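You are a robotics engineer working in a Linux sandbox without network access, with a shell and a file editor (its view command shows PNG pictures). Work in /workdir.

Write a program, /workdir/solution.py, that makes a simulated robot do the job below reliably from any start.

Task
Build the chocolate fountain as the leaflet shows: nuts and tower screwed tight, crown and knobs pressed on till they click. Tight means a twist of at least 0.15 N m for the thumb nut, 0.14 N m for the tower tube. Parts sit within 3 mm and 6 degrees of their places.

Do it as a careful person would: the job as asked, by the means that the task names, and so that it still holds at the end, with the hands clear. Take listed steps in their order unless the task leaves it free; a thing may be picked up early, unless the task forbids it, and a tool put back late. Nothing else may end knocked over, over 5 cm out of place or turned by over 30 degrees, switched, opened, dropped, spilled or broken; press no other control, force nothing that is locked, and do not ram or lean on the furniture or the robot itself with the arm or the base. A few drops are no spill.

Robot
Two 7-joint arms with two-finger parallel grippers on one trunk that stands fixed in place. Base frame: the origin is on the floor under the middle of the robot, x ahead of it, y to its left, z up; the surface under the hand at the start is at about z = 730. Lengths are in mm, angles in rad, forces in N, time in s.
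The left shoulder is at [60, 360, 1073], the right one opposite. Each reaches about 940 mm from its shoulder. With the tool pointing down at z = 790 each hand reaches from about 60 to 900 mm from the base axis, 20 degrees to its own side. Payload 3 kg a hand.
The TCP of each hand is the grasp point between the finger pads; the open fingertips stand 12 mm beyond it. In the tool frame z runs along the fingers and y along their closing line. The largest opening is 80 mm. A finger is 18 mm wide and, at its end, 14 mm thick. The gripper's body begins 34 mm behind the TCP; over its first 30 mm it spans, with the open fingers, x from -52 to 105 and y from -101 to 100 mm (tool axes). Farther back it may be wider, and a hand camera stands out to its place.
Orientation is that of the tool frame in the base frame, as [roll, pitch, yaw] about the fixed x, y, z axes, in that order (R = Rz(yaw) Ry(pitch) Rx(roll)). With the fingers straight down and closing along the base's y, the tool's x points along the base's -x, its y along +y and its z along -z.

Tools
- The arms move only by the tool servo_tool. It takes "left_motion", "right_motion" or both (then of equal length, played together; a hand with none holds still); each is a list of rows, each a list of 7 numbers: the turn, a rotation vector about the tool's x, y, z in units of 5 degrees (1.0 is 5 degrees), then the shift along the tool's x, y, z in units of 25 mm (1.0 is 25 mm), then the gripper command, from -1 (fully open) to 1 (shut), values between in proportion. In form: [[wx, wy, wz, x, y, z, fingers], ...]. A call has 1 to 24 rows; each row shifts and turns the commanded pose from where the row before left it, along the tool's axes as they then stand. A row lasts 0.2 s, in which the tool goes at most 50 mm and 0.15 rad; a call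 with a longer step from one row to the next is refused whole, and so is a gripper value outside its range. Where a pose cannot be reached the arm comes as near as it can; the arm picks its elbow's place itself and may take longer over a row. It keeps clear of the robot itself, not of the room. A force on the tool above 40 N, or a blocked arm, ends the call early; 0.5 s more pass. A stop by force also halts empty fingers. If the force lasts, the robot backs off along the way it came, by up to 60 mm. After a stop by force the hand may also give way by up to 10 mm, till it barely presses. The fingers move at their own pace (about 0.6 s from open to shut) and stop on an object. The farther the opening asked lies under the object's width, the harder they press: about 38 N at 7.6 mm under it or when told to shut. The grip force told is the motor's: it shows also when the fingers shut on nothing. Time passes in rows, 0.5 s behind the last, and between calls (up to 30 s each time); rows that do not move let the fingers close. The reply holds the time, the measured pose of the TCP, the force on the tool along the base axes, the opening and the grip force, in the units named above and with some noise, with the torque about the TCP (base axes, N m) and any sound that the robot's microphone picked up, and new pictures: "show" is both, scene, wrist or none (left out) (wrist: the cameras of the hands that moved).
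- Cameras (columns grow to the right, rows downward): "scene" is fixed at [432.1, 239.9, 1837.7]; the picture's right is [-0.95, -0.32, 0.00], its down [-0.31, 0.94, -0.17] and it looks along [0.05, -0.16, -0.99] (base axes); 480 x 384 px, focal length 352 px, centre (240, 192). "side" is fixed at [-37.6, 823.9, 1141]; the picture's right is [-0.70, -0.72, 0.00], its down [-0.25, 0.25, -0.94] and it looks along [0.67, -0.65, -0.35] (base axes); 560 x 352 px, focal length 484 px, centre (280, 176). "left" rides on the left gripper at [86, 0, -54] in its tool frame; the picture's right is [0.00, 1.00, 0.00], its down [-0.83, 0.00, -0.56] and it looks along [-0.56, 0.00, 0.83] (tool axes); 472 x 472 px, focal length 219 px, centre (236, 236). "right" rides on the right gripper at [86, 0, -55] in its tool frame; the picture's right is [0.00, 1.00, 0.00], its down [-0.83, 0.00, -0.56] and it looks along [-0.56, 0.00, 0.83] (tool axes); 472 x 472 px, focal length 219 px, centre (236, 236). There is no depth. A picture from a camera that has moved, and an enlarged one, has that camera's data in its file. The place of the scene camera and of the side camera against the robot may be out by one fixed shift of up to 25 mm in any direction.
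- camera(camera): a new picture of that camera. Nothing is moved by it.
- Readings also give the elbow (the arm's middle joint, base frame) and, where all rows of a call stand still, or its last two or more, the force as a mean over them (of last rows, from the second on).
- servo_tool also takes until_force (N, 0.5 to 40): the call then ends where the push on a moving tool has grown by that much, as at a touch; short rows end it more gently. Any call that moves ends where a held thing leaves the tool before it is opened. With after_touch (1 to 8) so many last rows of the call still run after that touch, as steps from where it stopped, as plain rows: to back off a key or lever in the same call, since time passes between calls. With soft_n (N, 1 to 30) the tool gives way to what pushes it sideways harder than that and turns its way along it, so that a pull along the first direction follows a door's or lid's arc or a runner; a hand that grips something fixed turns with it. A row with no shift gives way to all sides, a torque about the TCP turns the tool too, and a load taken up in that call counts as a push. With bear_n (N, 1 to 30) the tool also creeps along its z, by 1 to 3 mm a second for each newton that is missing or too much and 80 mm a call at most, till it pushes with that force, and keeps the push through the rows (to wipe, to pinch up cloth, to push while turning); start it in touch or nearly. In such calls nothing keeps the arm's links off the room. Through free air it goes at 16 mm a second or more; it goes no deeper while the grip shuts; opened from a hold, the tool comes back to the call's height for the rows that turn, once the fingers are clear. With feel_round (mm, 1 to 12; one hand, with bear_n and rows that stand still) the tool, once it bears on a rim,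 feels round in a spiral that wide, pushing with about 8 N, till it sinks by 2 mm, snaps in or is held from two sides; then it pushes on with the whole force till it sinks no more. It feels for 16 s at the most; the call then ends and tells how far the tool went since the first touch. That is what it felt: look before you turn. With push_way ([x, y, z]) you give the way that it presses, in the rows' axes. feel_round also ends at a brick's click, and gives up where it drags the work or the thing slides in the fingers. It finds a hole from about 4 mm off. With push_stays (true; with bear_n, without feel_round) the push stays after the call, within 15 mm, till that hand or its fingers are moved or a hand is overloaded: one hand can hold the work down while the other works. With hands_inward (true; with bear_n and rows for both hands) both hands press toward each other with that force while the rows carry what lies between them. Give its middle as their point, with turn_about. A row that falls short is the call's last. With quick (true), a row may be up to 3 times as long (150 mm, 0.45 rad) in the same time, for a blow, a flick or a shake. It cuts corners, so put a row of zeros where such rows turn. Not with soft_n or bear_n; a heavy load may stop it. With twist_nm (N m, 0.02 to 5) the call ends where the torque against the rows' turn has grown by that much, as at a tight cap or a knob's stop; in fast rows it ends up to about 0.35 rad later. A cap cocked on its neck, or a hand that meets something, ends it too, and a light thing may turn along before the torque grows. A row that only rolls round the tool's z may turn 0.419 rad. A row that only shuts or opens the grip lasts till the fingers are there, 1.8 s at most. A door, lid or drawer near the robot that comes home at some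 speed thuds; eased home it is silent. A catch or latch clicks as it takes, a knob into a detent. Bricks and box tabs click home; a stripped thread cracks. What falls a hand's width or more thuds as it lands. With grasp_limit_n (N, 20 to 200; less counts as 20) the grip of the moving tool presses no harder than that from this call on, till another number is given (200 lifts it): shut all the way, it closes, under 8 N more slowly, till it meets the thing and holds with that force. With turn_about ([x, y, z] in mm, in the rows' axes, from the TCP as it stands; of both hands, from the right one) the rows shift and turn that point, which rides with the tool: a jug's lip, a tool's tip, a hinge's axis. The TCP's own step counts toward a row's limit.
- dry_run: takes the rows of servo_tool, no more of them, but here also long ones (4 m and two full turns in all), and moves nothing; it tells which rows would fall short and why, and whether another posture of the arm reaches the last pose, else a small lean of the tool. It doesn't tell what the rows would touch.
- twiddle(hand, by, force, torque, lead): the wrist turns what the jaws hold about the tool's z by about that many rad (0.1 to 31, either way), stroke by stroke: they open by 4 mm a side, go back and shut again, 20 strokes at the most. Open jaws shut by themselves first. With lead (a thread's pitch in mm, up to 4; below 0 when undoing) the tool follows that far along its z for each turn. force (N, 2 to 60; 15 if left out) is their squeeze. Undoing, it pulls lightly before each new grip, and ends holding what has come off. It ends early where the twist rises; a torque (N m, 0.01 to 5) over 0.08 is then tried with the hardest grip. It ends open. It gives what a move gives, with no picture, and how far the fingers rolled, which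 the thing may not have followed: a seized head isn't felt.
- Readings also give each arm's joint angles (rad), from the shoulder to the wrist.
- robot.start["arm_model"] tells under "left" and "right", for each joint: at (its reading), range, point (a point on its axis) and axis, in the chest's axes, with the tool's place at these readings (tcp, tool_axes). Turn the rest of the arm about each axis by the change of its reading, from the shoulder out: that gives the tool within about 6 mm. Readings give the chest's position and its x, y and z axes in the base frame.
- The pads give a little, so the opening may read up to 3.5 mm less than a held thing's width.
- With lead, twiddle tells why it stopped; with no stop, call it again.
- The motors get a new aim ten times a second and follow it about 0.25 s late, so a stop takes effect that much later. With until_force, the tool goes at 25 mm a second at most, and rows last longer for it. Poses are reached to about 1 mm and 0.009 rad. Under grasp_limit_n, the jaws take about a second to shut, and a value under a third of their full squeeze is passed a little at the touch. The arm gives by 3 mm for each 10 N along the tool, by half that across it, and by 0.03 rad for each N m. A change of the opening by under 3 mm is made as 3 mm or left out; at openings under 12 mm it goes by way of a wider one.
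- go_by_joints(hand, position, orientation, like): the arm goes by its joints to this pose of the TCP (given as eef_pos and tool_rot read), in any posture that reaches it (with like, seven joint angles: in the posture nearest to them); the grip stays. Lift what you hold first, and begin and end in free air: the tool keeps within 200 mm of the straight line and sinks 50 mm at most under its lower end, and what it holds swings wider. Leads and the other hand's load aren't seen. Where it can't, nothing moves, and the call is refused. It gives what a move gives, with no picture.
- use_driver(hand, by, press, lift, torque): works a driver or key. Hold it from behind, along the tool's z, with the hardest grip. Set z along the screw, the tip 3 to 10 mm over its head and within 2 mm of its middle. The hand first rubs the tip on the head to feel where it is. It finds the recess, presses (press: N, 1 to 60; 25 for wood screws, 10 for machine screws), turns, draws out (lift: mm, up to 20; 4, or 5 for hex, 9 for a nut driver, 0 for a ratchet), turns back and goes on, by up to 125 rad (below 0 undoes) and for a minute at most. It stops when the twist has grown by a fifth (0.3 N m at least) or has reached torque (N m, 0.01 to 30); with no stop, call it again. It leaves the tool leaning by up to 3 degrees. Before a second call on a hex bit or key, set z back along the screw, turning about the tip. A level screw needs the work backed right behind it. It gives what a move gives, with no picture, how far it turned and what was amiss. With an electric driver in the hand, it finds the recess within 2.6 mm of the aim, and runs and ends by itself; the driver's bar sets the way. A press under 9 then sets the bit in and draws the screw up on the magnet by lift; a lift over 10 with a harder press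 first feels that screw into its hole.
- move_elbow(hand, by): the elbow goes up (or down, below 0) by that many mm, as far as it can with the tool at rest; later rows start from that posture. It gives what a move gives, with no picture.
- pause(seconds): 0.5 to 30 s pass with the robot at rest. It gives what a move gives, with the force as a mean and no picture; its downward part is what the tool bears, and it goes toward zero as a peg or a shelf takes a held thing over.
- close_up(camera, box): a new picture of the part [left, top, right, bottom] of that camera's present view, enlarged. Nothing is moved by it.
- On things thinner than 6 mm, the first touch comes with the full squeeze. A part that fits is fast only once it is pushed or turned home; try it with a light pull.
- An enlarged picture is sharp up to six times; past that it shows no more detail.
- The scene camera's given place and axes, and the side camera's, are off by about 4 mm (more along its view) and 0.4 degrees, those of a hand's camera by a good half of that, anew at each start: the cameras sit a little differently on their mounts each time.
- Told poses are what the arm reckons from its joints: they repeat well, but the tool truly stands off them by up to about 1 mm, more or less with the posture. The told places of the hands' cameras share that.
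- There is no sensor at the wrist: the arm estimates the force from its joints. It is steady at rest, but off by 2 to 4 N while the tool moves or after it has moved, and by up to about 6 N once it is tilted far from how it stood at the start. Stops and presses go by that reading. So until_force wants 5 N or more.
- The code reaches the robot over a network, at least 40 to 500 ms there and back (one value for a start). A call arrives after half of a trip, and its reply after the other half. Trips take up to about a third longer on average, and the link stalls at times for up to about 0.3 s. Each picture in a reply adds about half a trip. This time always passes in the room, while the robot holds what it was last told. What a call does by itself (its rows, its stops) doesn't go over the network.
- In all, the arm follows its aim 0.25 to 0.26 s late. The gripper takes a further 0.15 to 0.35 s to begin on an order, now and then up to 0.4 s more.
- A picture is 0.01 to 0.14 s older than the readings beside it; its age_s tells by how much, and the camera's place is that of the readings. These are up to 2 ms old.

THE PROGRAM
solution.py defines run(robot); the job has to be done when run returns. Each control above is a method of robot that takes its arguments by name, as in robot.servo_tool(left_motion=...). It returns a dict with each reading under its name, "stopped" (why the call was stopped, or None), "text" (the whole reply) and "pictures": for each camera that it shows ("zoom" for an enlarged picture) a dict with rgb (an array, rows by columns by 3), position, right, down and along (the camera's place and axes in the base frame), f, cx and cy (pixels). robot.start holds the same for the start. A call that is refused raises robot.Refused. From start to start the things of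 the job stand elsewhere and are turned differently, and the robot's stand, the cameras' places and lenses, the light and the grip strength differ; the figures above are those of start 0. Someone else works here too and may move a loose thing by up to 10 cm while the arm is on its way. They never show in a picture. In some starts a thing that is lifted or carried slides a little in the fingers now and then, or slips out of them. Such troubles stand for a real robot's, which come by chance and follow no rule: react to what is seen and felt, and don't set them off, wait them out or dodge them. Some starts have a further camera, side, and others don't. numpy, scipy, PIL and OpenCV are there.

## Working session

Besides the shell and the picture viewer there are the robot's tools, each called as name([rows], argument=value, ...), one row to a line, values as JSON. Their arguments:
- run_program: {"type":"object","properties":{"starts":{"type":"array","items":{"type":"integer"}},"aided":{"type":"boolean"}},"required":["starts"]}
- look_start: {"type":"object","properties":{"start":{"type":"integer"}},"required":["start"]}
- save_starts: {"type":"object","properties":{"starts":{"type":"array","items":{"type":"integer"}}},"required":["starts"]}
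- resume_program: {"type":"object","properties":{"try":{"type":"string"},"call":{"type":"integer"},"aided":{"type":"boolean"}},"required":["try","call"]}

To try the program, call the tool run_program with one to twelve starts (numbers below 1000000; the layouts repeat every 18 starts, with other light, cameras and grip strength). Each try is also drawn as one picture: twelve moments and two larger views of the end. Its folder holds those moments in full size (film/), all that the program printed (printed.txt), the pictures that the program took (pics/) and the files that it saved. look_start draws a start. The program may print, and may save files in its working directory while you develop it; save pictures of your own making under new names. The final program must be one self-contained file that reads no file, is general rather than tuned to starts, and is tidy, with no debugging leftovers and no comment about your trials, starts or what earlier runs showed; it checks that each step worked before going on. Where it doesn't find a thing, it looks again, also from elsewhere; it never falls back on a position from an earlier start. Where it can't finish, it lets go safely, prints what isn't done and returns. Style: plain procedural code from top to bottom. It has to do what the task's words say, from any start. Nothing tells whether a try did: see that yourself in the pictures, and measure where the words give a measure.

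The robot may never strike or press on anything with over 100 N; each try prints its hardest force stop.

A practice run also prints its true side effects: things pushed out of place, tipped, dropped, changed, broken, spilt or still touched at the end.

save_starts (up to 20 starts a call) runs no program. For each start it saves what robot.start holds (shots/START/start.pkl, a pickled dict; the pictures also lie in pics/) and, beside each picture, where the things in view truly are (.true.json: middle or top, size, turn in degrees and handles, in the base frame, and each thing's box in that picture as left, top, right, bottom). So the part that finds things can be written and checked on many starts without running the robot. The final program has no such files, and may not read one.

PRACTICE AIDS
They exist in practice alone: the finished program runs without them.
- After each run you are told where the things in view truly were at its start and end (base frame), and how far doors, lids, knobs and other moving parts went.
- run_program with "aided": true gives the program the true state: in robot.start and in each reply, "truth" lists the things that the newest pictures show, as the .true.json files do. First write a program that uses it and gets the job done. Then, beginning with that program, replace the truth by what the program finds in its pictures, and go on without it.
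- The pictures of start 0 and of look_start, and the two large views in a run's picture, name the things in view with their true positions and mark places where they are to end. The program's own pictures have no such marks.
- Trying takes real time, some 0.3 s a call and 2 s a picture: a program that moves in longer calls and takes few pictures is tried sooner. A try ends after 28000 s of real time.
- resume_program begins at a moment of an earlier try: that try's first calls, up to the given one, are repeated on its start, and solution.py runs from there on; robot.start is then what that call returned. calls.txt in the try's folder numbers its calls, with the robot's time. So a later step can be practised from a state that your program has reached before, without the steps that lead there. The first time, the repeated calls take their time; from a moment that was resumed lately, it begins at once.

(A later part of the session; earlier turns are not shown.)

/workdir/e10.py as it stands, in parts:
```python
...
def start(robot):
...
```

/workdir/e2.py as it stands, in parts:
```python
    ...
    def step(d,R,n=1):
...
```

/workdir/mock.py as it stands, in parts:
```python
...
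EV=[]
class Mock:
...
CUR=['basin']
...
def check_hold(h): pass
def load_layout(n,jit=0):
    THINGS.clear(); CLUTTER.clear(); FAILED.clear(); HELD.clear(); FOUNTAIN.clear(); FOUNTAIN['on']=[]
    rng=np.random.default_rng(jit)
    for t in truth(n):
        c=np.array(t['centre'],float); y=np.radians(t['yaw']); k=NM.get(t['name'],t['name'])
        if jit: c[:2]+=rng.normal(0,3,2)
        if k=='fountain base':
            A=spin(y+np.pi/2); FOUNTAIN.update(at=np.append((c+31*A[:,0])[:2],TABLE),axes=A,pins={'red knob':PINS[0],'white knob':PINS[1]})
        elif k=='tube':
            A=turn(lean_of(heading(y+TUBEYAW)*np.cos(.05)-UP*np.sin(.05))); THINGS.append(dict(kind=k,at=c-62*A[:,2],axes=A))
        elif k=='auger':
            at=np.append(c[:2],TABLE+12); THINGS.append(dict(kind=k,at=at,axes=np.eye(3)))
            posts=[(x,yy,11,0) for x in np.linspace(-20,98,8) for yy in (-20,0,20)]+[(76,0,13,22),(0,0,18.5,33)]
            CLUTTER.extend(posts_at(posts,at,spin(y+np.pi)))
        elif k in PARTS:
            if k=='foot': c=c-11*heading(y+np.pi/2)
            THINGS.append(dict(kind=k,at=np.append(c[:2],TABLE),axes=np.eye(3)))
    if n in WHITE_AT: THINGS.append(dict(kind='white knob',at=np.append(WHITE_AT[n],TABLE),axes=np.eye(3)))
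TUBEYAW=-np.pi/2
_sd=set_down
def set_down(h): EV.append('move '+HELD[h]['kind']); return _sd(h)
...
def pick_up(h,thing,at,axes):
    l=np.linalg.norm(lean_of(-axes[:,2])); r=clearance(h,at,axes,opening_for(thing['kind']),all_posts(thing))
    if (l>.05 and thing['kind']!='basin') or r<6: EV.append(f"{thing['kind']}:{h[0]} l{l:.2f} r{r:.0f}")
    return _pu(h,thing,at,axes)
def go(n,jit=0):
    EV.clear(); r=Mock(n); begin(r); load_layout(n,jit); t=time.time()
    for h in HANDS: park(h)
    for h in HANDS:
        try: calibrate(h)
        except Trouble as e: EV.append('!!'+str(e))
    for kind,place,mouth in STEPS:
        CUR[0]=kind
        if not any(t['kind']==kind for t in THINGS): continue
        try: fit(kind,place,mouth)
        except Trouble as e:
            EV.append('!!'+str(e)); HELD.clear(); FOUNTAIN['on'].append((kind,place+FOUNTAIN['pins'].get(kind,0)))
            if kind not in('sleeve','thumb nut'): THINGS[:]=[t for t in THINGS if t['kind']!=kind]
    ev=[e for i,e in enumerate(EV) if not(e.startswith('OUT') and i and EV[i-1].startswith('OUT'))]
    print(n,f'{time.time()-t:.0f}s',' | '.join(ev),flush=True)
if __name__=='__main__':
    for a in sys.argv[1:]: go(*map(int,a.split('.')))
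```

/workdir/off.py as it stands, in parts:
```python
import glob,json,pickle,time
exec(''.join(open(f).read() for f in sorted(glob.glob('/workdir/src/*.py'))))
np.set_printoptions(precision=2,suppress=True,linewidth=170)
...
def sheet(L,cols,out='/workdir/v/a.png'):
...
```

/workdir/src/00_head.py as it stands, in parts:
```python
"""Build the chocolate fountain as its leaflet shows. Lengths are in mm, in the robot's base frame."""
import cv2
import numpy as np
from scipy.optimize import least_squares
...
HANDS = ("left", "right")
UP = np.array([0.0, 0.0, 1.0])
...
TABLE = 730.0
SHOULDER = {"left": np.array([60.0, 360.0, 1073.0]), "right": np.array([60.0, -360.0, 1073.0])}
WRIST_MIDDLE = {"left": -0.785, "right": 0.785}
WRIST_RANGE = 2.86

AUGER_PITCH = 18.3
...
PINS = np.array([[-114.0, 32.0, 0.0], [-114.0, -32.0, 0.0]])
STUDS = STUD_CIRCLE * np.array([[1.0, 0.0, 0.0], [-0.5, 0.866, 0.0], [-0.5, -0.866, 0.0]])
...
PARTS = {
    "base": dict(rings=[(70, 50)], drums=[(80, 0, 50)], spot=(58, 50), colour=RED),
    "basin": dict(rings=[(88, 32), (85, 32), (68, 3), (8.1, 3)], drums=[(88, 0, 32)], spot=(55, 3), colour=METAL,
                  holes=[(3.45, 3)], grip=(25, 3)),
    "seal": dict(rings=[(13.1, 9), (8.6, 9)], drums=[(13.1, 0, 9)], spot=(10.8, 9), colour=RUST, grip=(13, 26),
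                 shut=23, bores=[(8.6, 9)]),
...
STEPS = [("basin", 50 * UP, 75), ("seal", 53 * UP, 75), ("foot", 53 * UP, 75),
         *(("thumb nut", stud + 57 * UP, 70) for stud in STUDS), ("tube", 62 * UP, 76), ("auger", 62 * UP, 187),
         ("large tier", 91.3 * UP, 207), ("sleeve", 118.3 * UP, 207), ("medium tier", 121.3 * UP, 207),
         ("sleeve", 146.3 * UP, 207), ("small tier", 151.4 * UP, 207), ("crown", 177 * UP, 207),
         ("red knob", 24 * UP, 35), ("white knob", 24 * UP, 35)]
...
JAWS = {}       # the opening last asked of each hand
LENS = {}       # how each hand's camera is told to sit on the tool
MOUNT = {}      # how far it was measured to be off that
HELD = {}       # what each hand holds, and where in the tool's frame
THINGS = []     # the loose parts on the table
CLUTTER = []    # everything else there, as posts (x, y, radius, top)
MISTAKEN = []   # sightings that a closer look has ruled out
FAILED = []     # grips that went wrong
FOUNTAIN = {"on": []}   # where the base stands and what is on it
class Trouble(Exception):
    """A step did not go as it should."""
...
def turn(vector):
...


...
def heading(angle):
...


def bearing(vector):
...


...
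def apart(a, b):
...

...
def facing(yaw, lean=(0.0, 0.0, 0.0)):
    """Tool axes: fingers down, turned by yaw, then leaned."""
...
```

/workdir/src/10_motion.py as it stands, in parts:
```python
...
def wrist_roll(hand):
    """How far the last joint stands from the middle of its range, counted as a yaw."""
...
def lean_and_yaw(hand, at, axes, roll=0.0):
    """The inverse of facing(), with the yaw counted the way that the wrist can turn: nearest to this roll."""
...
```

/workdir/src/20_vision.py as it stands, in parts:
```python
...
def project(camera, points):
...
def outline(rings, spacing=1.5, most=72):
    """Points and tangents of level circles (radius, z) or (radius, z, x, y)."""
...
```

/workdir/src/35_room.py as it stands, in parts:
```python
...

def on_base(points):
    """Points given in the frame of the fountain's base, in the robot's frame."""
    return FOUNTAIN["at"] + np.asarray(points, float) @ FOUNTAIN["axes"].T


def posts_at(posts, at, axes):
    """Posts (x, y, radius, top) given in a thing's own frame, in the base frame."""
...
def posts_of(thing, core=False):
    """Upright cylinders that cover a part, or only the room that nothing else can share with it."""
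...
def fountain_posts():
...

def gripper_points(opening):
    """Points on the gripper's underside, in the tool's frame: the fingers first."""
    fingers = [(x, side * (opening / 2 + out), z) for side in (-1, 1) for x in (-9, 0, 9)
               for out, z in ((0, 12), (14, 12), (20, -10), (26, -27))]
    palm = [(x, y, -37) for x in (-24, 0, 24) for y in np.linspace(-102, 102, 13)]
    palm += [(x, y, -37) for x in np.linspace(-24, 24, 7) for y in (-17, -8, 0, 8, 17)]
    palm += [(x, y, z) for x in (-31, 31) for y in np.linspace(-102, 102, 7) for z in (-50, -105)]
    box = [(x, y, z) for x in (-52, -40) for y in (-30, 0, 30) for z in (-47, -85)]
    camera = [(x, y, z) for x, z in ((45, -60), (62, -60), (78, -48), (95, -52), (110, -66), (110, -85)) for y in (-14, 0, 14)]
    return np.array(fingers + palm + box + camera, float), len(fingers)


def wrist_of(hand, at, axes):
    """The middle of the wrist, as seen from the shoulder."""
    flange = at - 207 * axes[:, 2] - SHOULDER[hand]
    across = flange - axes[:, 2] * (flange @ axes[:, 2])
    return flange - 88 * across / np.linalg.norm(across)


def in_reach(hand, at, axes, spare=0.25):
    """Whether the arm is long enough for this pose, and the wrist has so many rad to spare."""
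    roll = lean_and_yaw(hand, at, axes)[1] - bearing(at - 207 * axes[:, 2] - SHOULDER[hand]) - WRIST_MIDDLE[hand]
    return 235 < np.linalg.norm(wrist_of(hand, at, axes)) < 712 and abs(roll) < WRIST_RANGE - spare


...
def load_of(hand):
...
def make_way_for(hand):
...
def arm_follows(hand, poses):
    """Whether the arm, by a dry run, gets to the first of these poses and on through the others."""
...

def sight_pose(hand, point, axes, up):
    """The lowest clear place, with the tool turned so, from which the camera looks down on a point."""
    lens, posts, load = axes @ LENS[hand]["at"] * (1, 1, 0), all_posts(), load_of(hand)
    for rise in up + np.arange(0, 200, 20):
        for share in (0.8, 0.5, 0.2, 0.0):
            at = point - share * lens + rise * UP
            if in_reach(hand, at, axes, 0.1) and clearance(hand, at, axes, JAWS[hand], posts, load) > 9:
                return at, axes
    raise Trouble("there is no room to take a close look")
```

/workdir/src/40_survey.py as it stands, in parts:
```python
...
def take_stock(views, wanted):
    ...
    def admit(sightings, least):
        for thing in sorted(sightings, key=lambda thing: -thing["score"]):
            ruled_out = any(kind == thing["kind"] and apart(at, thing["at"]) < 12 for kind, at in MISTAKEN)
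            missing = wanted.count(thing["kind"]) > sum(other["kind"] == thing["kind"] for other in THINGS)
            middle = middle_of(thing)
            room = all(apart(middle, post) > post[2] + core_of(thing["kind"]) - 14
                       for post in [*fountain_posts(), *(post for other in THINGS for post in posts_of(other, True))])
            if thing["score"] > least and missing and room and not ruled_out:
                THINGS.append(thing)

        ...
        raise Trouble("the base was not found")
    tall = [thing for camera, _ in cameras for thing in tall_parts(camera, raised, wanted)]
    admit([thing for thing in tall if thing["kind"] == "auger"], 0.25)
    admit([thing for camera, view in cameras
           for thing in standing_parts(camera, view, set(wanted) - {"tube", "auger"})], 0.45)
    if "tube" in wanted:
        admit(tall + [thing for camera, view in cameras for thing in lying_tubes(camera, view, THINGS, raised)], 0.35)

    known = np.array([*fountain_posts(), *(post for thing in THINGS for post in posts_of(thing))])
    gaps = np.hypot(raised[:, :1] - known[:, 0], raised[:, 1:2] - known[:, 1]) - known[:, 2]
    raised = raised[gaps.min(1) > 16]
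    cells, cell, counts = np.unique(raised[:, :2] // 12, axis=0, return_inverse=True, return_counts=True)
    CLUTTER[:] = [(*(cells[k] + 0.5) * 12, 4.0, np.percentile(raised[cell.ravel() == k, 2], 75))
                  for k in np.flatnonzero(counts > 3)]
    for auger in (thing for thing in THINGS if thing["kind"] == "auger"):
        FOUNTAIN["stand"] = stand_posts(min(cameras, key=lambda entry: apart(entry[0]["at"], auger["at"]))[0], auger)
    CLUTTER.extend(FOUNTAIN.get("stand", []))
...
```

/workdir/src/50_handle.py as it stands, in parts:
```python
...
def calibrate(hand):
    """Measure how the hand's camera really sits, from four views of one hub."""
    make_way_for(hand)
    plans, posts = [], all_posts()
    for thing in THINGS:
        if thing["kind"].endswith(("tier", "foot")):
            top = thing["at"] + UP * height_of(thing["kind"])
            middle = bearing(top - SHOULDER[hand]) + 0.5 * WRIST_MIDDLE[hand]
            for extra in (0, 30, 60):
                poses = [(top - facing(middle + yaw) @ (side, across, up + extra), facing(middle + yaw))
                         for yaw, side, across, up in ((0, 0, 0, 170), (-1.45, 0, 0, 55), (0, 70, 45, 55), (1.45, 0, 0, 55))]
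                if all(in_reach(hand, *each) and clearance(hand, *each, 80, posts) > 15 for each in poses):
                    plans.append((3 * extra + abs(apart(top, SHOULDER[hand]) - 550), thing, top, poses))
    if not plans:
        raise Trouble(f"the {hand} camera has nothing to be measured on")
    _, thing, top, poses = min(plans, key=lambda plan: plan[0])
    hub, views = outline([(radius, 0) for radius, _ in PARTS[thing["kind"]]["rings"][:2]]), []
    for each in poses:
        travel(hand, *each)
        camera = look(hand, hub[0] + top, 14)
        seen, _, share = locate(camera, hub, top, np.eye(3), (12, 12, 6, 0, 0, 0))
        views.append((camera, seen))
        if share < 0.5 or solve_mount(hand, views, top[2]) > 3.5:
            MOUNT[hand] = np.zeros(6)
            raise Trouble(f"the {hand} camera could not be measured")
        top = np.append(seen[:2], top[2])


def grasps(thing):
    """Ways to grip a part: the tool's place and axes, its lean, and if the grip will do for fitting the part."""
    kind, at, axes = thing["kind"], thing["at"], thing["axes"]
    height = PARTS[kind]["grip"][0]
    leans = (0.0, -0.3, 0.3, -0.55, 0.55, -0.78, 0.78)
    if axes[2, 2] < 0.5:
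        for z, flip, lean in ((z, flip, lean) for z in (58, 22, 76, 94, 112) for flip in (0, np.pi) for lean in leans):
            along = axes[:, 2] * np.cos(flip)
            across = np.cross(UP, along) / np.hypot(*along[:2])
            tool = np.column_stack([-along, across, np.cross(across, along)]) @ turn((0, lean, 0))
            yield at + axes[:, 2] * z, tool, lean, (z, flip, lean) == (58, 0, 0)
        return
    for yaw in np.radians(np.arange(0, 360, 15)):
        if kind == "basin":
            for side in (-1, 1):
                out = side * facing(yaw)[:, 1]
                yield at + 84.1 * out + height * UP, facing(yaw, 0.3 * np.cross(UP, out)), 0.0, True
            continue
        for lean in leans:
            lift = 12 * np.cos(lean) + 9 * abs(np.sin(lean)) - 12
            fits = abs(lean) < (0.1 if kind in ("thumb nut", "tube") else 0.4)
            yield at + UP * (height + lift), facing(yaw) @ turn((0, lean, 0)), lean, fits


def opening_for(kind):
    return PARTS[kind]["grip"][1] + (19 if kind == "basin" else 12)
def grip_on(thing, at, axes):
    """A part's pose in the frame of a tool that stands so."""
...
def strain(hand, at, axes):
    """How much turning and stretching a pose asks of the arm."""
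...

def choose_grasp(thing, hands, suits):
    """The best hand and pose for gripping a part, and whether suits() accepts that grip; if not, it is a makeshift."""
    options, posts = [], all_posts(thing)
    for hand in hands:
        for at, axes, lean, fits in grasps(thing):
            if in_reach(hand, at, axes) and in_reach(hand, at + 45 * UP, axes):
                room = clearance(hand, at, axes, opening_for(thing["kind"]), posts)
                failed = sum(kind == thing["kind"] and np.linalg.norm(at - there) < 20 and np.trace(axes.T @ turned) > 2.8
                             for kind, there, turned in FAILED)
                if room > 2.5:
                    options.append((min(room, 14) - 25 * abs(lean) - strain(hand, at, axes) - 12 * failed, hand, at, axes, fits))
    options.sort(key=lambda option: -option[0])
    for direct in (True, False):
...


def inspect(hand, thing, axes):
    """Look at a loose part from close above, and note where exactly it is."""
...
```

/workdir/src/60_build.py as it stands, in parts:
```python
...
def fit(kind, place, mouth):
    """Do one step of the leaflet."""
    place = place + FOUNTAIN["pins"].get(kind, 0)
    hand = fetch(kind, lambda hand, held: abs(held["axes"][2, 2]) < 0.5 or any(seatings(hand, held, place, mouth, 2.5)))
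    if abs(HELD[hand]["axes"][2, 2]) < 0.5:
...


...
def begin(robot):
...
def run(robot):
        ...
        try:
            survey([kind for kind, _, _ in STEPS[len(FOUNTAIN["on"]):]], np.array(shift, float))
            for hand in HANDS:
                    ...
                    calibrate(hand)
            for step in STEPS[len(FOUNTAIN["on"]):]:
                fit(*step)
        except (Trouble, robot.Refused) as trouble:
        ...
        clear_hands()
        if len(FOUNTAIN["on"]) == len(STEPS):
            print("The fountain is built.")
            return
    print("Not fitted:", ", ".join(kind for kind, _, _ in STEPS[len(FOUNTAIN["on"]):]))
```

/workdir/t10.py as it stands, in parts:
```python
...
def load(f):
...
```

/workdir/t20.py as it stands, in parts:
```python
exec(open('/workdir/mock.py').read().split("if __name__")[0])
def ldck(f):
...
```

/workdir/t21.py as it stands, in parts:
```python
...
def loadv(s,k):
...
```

```bash
cd /workdir; python3 - <<'EOF'
s=open('mock.py').read()
i=s.index('def load_layout'); j=s.index('TUBEYAW=')
s=s[:i]+'''def load_layout(n,jit=0):
    FAILED.clear(); HELD.clear(); FOUNTAIN.clear()
    T,C,F=pickle.load(open(f'/workdir/v/stock{n}_0.pkl','rb'))
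    if n==9: T=[t for t in T if t['kind']!='sleeve']+[t for t in pickle.load(open('/workdir/v/stock9_2.pkl','rb'))[0] if t['kind']=='sleeve']
    if jit: C=pickle.load(open(f'/workdir/v/stock{n}_{jit%3}.pkl','rb'))[1]
    THINGS[:]=T; CLUTTER[:]=C; FOUNTAIN.update(F)
    if jit:
        rng=np.random.default_rng(jit)
        for t in T: t['at'][:2]+=rng.normal(0,2,2)
'''+s[j:]
open('mock.py','w').write(s)
EOF
cat > mk.sh <<'EOF'
#!/bin/bash
export OMP_NUM_THREADS=1; cd /workdir
(python3 mock.py $(for i in 0 1 2 3 4 5 6 7 8; do echo $i$1; done) > m1.txt 2>&1 &  python3 mock.py $(for i in 9 10 11 12 13 14 15 16 17; do echo $i$1; done) > m2.txt 2>&1; wait); cat m1.txt m2.txt
EOF
chmod +x mk.sh; ./mk.sh; python3 - <<'EOF'
exec(open('/workdir/mock.py').read().split("if __name__")[0])
ims=[]
for n in (1,2,3,5,11,16):
    load_layout(n); im=np.full((640,900,3),255,np.uint8); P=lambda x,y:(int(500-y),int(1000-x))
    for col,posts in (((0,0,255),CLUTTER),((0,150,0),fountain_posts()),((255,0,0),[p for t in THINGS for p in posts_of(t)])):
        for x,y,r,t in posts: cv2.circle(im,P(x,y),int(r),col if col[2]==0 else (0,int(max(0,255-(t-730)*1.5)),255),1 if col[2]==0 else -1)
    for h in HANDS: cv2.circle(im,P(*SHOULDER[h][:2]),790,(150,150,150),1)
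    cv2.putText(im,str(n),(10,40),0,1.3,0,2); ims.append(cv2.resize(im,None,fx=.55,fy=.55,interpolation=cv2.INTER_AREA))
sheet(ims,3)
EOF
```

```text
0 29s tube:r l0.05 r39 | medium tier:r l0.30 r16 | white knob:l l0.30 r9
1 17s !!the left camera has nothing to be measured on | foot:l l0.30 r8 | move foot | thumb nut:r l0.30 r6 | move thumb nut | tube:r l0.04 r3 | OUT(r w720 r-1.03 auger) | medium tier:r l0.30 r21 | !!no hand can get at the red knob
2 39s tube:r l0.35 r15 | move tube
3 27s seal:l l0.30 r3 | move tube | sleeve:l l0.30 r40
4 32s thumb nut:l l0.00 r4 | move tube | sleeve:l l0.30 r40
5 27s !!no hand can get at the tube
6 44s 
7 34s tube:r l0.05 r13 | red knob:r l0.30 r40 | white knob:r l0.30 r40
8 39s tube:r l0.35 r3 | move tube | !!no hand can get at the white knob
9 31s thumb nut:l l0.30 r15 | move thumb nut | move tube | OUT(r w729 r-1.04 auger)
10 26s !!no hand can get at the tube
11 35s !!no hand can get at the tube | OUT(r w716 r0.11 auger)
12 28s !!no hand can get at the tube
13 34s move tube | OUT(r w723 r-0.01 auger)
14 25s seal:r l0.30 r8 | tube:l l0.05 r40 | white knob:r l0.30 r17
15 28s !!no hand can get at the tube
16 28s seal:r l0.30 r5 | tube:l l0.25 r3 | move tube | OUT(r w729 r0.06 auger) | medium tier:r l0.78 r24 | move medium tier
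17 35s thumb nut:l l0.00 r6 | tube:l l0.05 r3 | auger:r l0.30 r40 | OUT(r w723 r-0.08 auger) | medium tier:r l0.30 r20 | OUT(l w717 r0.97 small tier)
```

View /workdir/v/a.png

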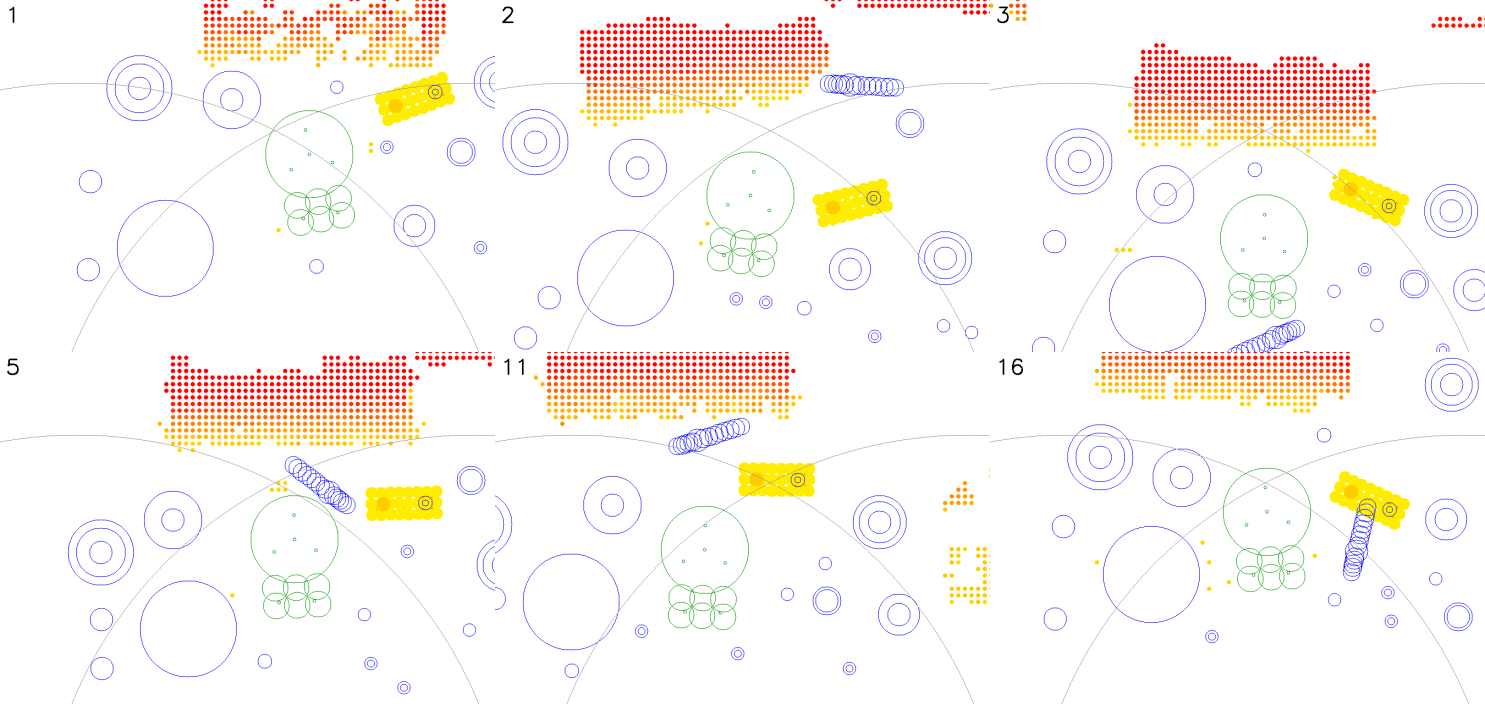

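```bash
cd /workdir; python3 - <<'EOF'
exec(open('/workdir/t21.py').read().split("if __name__")[0])
ims=[]
for s,h in ((37,'left'),(41,'left')):
    T,C,F=pickle.load(open(f'/workdir/v/stock{s%18}_0.pkl','rb')); FOUNTAIN.update(F)
    c=loadv(s,0)[h][3]; m=project(c,on_base((0,0,30))); k=5
    im=cv2.resize(c['rgb'][int(m[1])-65:int(m[1])+65,int(m[0])-70:int(m[0])+70,::-1],None,fx=k,fy=k,interpolation=cv2.INTER_CUBIC).clip(0,255).astype(np.uint8).copy()
    for ring,col in (((80,0),(0,255,0)),((80,50),(255,255,0)),((80,40),(0,255,255)),((70,50),(255,0,255))):
        for q in (project(c,on_base(outline([ring])[0]))-m.astype(int)+(70,65))*k: cv2.circle(im,(int(q[0]),int(q[1])),1,col,-1)
    ims.append(im)
sheet(ims,2)
EOF
```

```text
(no output)
```

View /workdir/v/a.png

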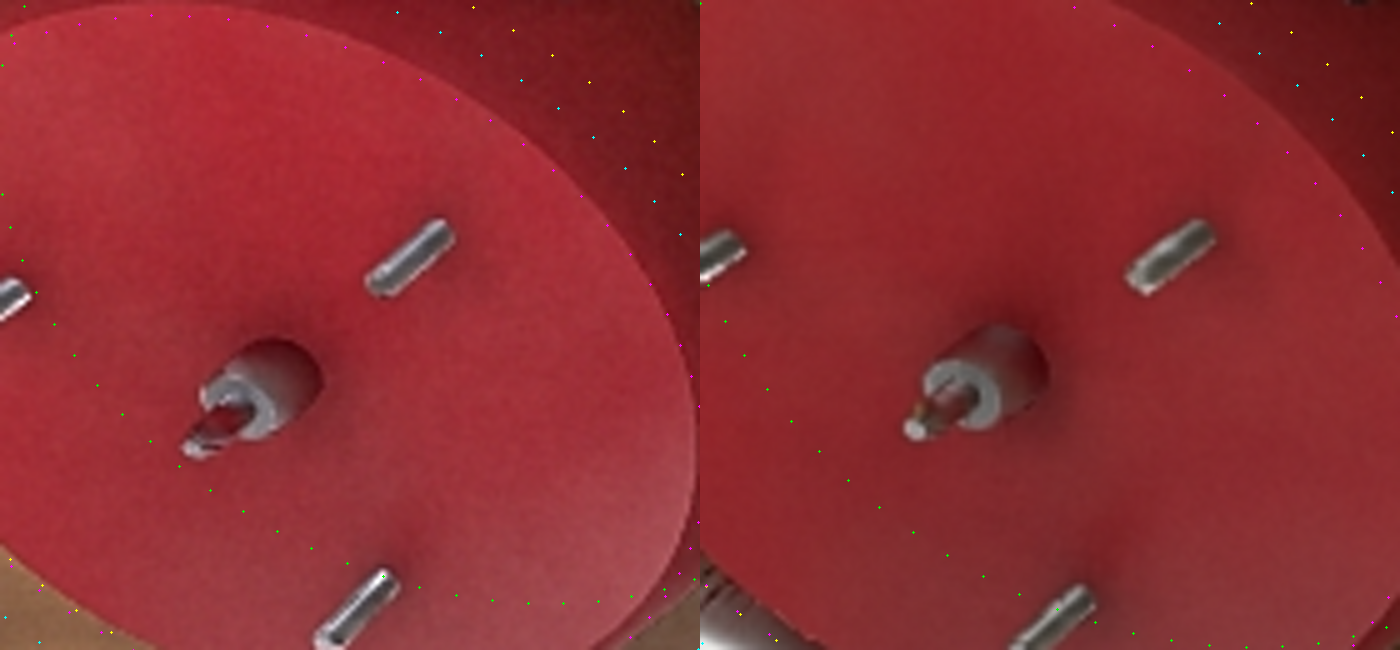

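```bash
cd /workdir; cat > ed.py <<'EOF'
def sub(f,a,b):
    f='/workdir/src/'+f if f[0].isdigit() else f
    import glob; f=glob.glob(f+'*')[0] if not f.endswith('.py') else f
    s=open(f).read(); assert s.count(a)==1,(f,s.count(a),a); open(f,'w').write(s.replace(a,b))
def func(f,name,new):
    import glob,re; f=glob.glob('/workdir/src/'+f+'*')[0]; s=open(f).read()
    m=re.search(r'^def '+name+r'\(.*?(?=\n\n\n|\n*\Z)',s,re.S|re.M); assert m,name
    open(f,'w').write(s[:m.start()]+new.strip('\n')+s[m.end():])
EOF
python3 - <<'EOF'
from ed import *
func('35','fountain_posts','''
def fountain_posts(fitted):
    posts = [(0, 0, 80, 17), (0, 0, 77, 34), (0, 0, 74, 50), (0, 0, 3, 75)] + [(x, y, 3, 70) for x, y, _ in STUDS]
    posts += [(x, y, 24, 24) for x in (-88, -120) for y in (-38, 0, 38)] + [(x, y, 3, 35) for x, y, _ in PINS]
    for kind, (x, y, z) in fitted:
        if kind == "basin":
            posts += [(*86.5 * heading(angle)[:2], 2.5, z + 32) for angle in np.radians(np.arange(0, 360, 6))]
        else:
            posts += [(x, y, radius, z + high) for radius, _, high in PARTS[kind]["drums"]]
    return posts_at(posts, FOUNTAIN["at"], FOUNTAIN["axes"])
''')
func('35','all_posts','''
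def all_posts(but=None, later=0):
    """Posts for everything but one part, as it stands now or will stand so many steps later."""
    steps = steps_left()[:later]
    gone = {kind for kind, _, _ in steps} - {kind for kind, _, _ in steps_left()[later:]}
    loose = [post for thing in THINGS if thing is not but and thing["kind"] not in gone for post in posts_of(thing)]
    return np.array([*CLUTTER, *loose, *fountain_posts(FOUNTAIN["on"] + [(kind, place) for kind, place, _ in steps])])
''')
sub('35','def on_base(points):','''def steps_left():
    """The steps that are still to do, each knob with the pin of its colour."""
    pins = FOUNTAIN.get("pins", {})
    return [(kind, place + pins.get(kind, 0), mouth) for kind, place, mouth in STEPS[len(FOUNTAIN["on"]):]]


def on_base(points):''')
func('35','clearance','''
def least_gap(points, radii, posts):
    sideways = np.hypot(points[:, :1] - posts[:, 0], points[:, 1:2] - posts[:, 1]) - posts[:, 2]
    above = points[:, 2:] - posts[:, 3]
    gaps = np.where((sideways > 0) & (above > 0), np.hypot(sideways, above), np.maximum(sideways, above))
    return (gaps - radii).min(initial=40.0)


def clearance(hand, at, axes, opening, posts, load=None):
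    """The least gap between the posts and the gripper, its forearm and the points of its load."""
    own, fingers = gripper_points(opening)
    points = (own if load is None else np.vstack([own, load])) @ axes.T + at
    low, high = points.min(0) - 40, points.max(0) + 40
    near = np.all((posts[:, :2] + posts[:, 2:3] > low[:2]) & (posts[:, :2] - posts[:, 2:3] < high[:2]), axis=1)
    wrist = wrist_of(hand, at, axes)
    length = np.linalg.norm(wrist)
    upward = UP - wrist * wrist[2] / length ** 2
    elbow = 0.45 * wrist + 0.7 * upward / np.linalg.norm(upward) * np.sqrt(max(360 ** 2 - length ** 2 / 4, 0))
    arm = np.array([at - 130 * axes[:, 2], at - 200 * axes[:, 2], *np.linspace(wrist, elbow, 6) + SHOULDER[hand]])
    radii = np.array([[50], [60], [80], [80], [70], [65], [65], [65]])
    return min(points[fingers:len(own), 2].min() - TABLE, (arm[:, 2:] - radii).min() - TABLE,
               least_gap(points, 0, posts[near & (posts[:, 3] > low[2])]), least_gap(arm, radii, posts))
''')
sub('35','def gripper_points(opening):','@functools.cache\ndef gripper_points(opening):')
sub('00','import cv2\n','import functools\n\nimport cv2\n')
s=open('src/35_room.py').read(); i=s.index('def wrist_of'); j=s.index('def in_reach'); w=s[i:j]; open('src/35_room.py','w').write(s[:i]+s[j:])
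func('10','route',w+'''def drawn_in(hand, at, axes):
    """The pose, moved toward the shoulder if the arm is too short for it."""
    wrist = wrist_of(hand, at, axes)
    return at - wrist * (1, 1, 0) * max(1 - np.sqrt(max(ARM ** 2 - wrist[2] ** 2, 0)) / np.hypot(*wrist[:2]), 0), axes


def route(hand, start, goal, height, stride=1.0):
    """Poses from start to goal: up to the height, across while turning, and down."""
    (lean, yaw), (to_lean, to_yaw) = lean_and_yaw(hand, *start, wrist_roll(hand)), lean_and_yaw(hand, *goal)
    first, last = (np.append(at[:2], max(at[2], height)) for at, _ in (start, goal))
    swing = np.hypot(to_yaw - yaw, np.linalg.norm(to_lean - lean))
    count = int(np.ceil(max(np.linalg.norm(last - first) / 42, swing / 0.135, 1) / stride))
    poses = [(first, start[1])] if first[2] > start[0][2] + 1 else []
    for share in np.arange(1, count + 1) / count:
        poses.append((first + share * (last - first), facing(yaw + share * (to_yaw - yaw), lean + share * (to_lean - lean))))
    return [drawn_in(hand, *each) for each in poses] + ([goal] if last[2] > goal[0][2] else [])
''')
sub('00','WRIST_RANGE = 2.86','WRIST_RANGE = 2.86\nARM = 713.0')
sub('35','< 712 and','< ARM and')
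func('35','sight_pose','''
def sight_pose(hand, point, axes, up):
    """The lowest clear pose from which the camera looks down on a point, with the tool turned so if that can be."""
    posts, load = all_posts(), load_of(hand)
    lean, yaw = lean_and_yaw(hand, point, axes)
    outward = 0.35 * np.cross(heading(bearing(point - SHOULDER[hand])), UP)
    for axes in (facing(yaw + extra, tilt) for tilt in (lean, outward) for extra in (0, -0.4, 0.4, -0.9, 0.9, np.pi)):
        for rise in up + np.arange(0, 200, 20):
            for share in (0.8, 0.5, 0.2, 0.0):
                at = point - share * axes @ LENS[hand]["at"] * (1, 1, 0) + rise * UP
                if in_reach(hand, at, axes, 0.1) and clearance(hand, at, axes, JAWS[hand], posts, load) > 9:
                    return at, axes
    raise Trouble("there is no room to take a close look")
''')
sub('40','[*fountain_posts(), *(post for other','[*fountain_posts(FOUNTAIN["on"]), *(post for other')
sub('40','np.array([*fountain_posts(), *(post for thing','np.array([*fountain_posts(FOUNTAIN["on"]), *(post for thing')
sub('50','''        if thing["kind"].endswith(("tier", "foot")):''','''        if thing["kind"].endswith(("tier", "foot", "sleeve", "crown")):''')
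sub('50','''plans.append((3 * extra + abs(apart(top, SHOULDER[hand]) - 550), thing, top, poses))''','''cost = 3 * extra + abs(apart(top, SHOULDER[hand]) - 550) + 200 * (thing["kind"] == "sleeve")
                    plans.append((cost + 300 * sum(apart(top, at) < 20 for _, at, _ in FAILED), thing, top, poses))''')
sub('50','''            MOUNT[hand] = np.zeros(6)
''','''            MOUNT[hand] = np.zeros(6)
            FAILED.append((thing["kind"], top, np.eye(3)))
''')
func('50','grasps','''
def grasps(thing):
    """Ways to grip a part: the tool's place and axes, what speaks against them, and if the part can be fitted from them."""
    kind, at, axes = thing["kind"], thing["at"], thing["axes"]
    height = PARTS[kind]["grip"][0]
    leans = (0.0, -0.3, 0.3, -0.55, 0.55, -0.78, 0.78, -1.0, 1.0)
    if axes[2, 2] < 0.5:
        for z, way, lean, roll in itertools.product((58, 22, 76, 94, 113, 10), (1, -1), leans, (0, -0.17, 0.17, -0.33, 0.33)):
            along = axes[:, 2] * way
            across = np.cross(UP, along) / np.hypot(*along[:2])
            tool = np.column_stack([-along, across, np.cross(across, along)]) @ turn((roll, 0, 0))
            cost = 25 * abs(lean) + 30 * abs(roll) + abs(z - 58) / 15
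            yield at + axes[:, 2] * z - 18 * abs(roll) * tool[:, 2], tool @ turn((0, lean, 0)), cost, z < 60 and z > 20 and (way, lean) == (1, 0)
        return
    for yaw in np.radians(np.arange(0, 360, 15)):
        if kind == "basin":
            for side in (-1, 1):
                out = side * facing(yaw)[:, 1]
                yield at + 84.1 * out + height * UP, facing(yaw, 0.3 * np.cross(UP, out)), 0.0, True
            continue
        for lean, higher in itertools.product(leans, (0, 4) if kind.endswith(("knob", "nut")) else (0,)):
            lift = 12 * np.cos(lean) + 9 * abs(np.sin(lean)) - 12 + higher
            fits = not higher and abs(lean) < (0.1 if kind in ("thumb nut", "tube") else 0.4)
            yield at + axes[:, 2] * (height + lift), facing(yaw) @ turn((0, lean, 0)), 25 * abs(lean) + higher, fits
''')
sub('00','import functools\n','import functools\nimport itertools\n')
func('50','choose_grasp','''
def open_grasps(thing, hands, posts):
    """The grips of a part that are in reach and clear, each with its hand and the room round it."""
    for at, axes, cost, fits in grasps(thing):
        for hand in hands:
            if in_reach(hand, at, axes) and in_reach(hand, at + 45 * UP, axes):
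                room = clearance(hand, at, axes, opening_for(thing["kind"]), posts)
                if room > 2:
                    yield hand, at, axes, cost, fits, room


def choose_grasp(thing, hands, suits):
    """The best hand and pose for gripping a part, and whether suits() accepts that grip; if not, it is a makeshift."""
    options = []
    for hand, at, axes, cost, fits, room in open_grasps(thing, hands, all_posts(thing)):
        failed = sum(kind == thing["kind"] and np.linalg.norm(at - there) < 20 and np.trace(axes.T @ turned) > 2.8
                     for kind, there, turned in FAILED)
        merit = min(room, 14) + 2 * min(room, 6) - cost - strain(hand, at, axes) - 12 * failed
        options.append((merit, hand, at, axes, fits))
    options.sort(key=lambda option: -option[0])
    for direct in (True, False):
        for merit, hand, at, axes, fits in options:
            if not direct or fits and merit > options[0][0] - 18 and suits(hand, grip_on(thing, at, axes)):
                make_way_for(hand)
                if arm_follows(hand, [(at + 45 * UP, axes), (at, axes)]):
                    return hand, at, axes, direct
    MISTAKEN.append((thing["kind"], thing["at"]))
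    raise Trouble(f"no hand can get at the {thing['kind']}")
''')
func('50','fetch','''
def take(thing, suits):
    """Look at a part and pick it up. Returns the hand, and whether the grip is one that suits()."""
    hand, at, axes, _ = choose_grasp(thing, HANDS, suits)
    inspect(hand, thing, axes)
    hand, at, axes, direct = choose_grasp(thing, [hand], suits)
    pick_up(hand, thing, at, axes)
    return hand, direct


def fetch(kind, suits):
    """Pick up a part in a grip that suits(); if there is none where it is, move it first. Returns the hand."""
    things = [thing for thing in THINGS if thing["kind"] == kind]
    if not things:
        raise Trouble(f"the {kind} was not found")
    thing = min(things, key=lambda thing: best_room(thing, 1))
    for _ in range(3):
        hand, direct = take(thing, suits)
        if direct:
            return hand
        thing = set_down(hand)
    raise Trouble(f"the {kind} could not be taken in a useful grip")


def best_room(thing, later):
    """How much room, up to 8 mm, there is to grip a part now or so many steps later."""
    best = 0.0
    for *_, room in open_grasps(thing, HANDS, all_posts(thing, later)):
        best = max(best, room)
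        if best > 8:
            return 8.0
    return best


def move_cornered_parts():
    """Move parts out into the open that could hardly be got at once the fountain has grown."""
    turns = {kind: later for later, (kind, _, _) in enumerate(steps_left())}
    for thing in list(THINGS):
        then = best_room(thing, turns[thing["kind"]])
        if then < 7 and best_room(thing, 0) > then + 2:
            set_down(take(thing, lambda hand, held: False)[0])
''')
sub('60','''    place = place + FOUNTAIN["pins"].get(kind, 0)
''','')
sub('60','''            for step in STEPS[len(FOUNTAIN["on"]):]:
                fit(*step)''','''            for step in steps_left():
                if step[0] in ("basin", "thumb nut", "tube", "large tier"):
                    move_cornered_parts()
                fit(*step)''')
sub('60','[kind for kind, _, _ in STEPS[len(FOUNTAIN["on"]):]], np','[kind for kind, _, _ in steps_left()], np')
sub('60','kind for kind, _, _ in STEPS[len(FOUNTAIN["on"]):]))','kind for kind, _, _ in steps_left()))')
sub('60','if len(FOUNTAIN["on"]) == len(STEPS):','if not steps_left():')
sub('/workdir/mock.py','''    for kind,place,mouth in STEPS:
        CUR[0]=kind
''','''    for kind,place,mouth in steps_left():
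        CUR[0]=kind
        try:
            if kind in ("basin", "thumb nut", "tube", "large tier"):
                k=len(EV); move_cornered_parts(); EV[k:]=['early '+e for e in EV[k:]]
        except Trouble as e: EV.append('!!early '+str(e)); HELD.clear()
''')
sub('/workdir/mock.py',"place+FOUNTAIN['pins'].get(kind,0)","place")
sub('/workdir/mock.py',"if (l>.05 and","if (l>.1 and")
EOF
./mk.sh
```

```text
0 10s medium tier:r l0.30 r16 | white knob:l l0.30 r9
1 10s early red knob:r l0.30 r4 | early move red knob | foot:l l0.30 r8 | move foot | thumb nut:r l0.00 r2 | tube:r l0.18 r9 | red knob:l l0.30 r19
2 9s tube:r l0.18 r16 | move tube
3 10s early move seal | seal:r l0.30 r11 | tube:r l0.33 r6 | sleeve:l l0.30 r40
4 16s early thumb nut:r l0.30 r10 | early move thumb nut | sleeve:l l0.30 r40
5 11s !!no hand can get at the tube
6 10s 
7 11s thumb nut:r l0.30 r15 | move thumb nut | red knob:r l0.30 r40 | white knob:r l0.30 r40
8 16s early move white knob | tube:r l0.18 r6 | move tube | white knob:r l0.30 r18
9 9s thumb nut:l l0.30 r15 | move thumb nut | move tube
10 16s tube:r l0.33 r5
11 10s early tube:l l0.33 r7 | early move tube
12 10s early tube:l l0.18 r6 | early move tube
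13 11s move tube
14 10s seal:r l0.30 r8 | white knob:r l0.30 r17
15 15s tube:r l0.74 r5 | move tube
16 10s early seal:r l0.30 r9 | early move seal | tube:r l0.33 r14 | medium tier:r l0.78 r24 | move medium tier
17 12s thumb nut:l l0.00 r6 | tube:l l0.33 r14 | auger:r l0.30 r40 | medium tier:r l0.30 r20
```

```bash
cd /workdir; cat > t22.py <<'EOF'
exec(open('/workdir/mock.py').read().split("if __name__")[0])
def why(thing,later=0,n=8):
    posts=all_posts(thing,later); out=[]
    for hand in HANDS:
        for at,axes,cost,fits in grasps(thing):
            if in_reach(hand,at,axes) and in_reach(hand,at+45*UP,axes):
                r=clearance(hand,at,axes,opening_for(thing['kind']),posts)
                out.append((round(r,1),hand,at,axes))
    out.sort(key=lambda o:-o[0]); print(thing['kind'],thing['at'],thing['axes'][:,2],FOUNTAIN['at'])
    for r,hand,at,axes in out[:n]:
        own,f=gripper_points(opening_for(thing['kind'])); P=own@axes.T+at
        g=[least_gap(P,0,p[None]) for p in posts]; k=np.argmin(g); q=np.argmin([least_gap(p[None],0,posts[k][None]) for p in P])
        print(r,hand,'z',round((at-thing['at'])@thing['axes'][:,2]),'toolz',axes[:,2],'post',posts[k],own[q])
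if __name__=='__main__':
    n=int(sys.argv[1]); begin(Mock(n)); load_layout(n); why([t for t in THINGS if t['kind']==sys.argv[2]][0],int(sys.argv[3]))
EOF
python3 t22.py 5 tube 0; python3 - <<'EOF'
exec(open('/workdir/t21.py').read().split("if __name__")[0])
c=loadv(41,1)['right'][3]; m=project(c,np.array([756,-78,750.])).astype(int)
cv2.imwrite('/workdir/v/a.png',cv2.resize(c['rgb'][m[1]-230:m[1]+160,max(m[0]-330,0):m[0]+250,::-1],None,fx=1.3,fy=1.3))
EOF
```

```text
tube [ 720.49 -130.8   753.19] [ 0.6   0.8  -0.05] [659.85 -35.89 730.  ]
-1.2 right z 94 toolz [-0.03 -0.04 -1.  ] post [ 858.   -114.      4.    787.41] [   0. -102.  -37.]
-1.3 right z 94 toolz [ 0.17  0.47 -0.87] post [659.85 -35.89  74.   780.  ] [  9.   49.5 -27. ]
-2.0 right z 113 toolz [ 0.02  0.29 -0.96] post [ 870.   -114.      4.    806.19] [   0. -102.  -37.]
-2.1 right z 76 toolz [-0.1   0.38 -0.92] post [659.85 -35.89  77.   764.  ] [ 9.  37.5 12. ]
-2.1 right z 94 toolz [-0.1   0.38 -0.92] post [ 882.  -114.     4.   823.4] [ -31. -102.  -50.]
-2.1 right z 94 toolz [ 0.07  0.55 -0.83] post [ 870.   -126.      4.    797.03] [ -31. -102.  -50.]
-2.1 right z 113 toolz [-0.1   0.38 -0.92] post [ 870.   -114.      4.    806.19] [   0. -102.  -37.]
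-2.5 right z 94 toolz [ 0.02  0.29 -0.96] post [ 858.   -102.      4.    806.12] [-24. -85. -37.][ WARN:0@0.384] global loadsave.cpp:1063 imwrite_ Unsupported depth image for selected encoder is fallbacked to CV_8U.
```

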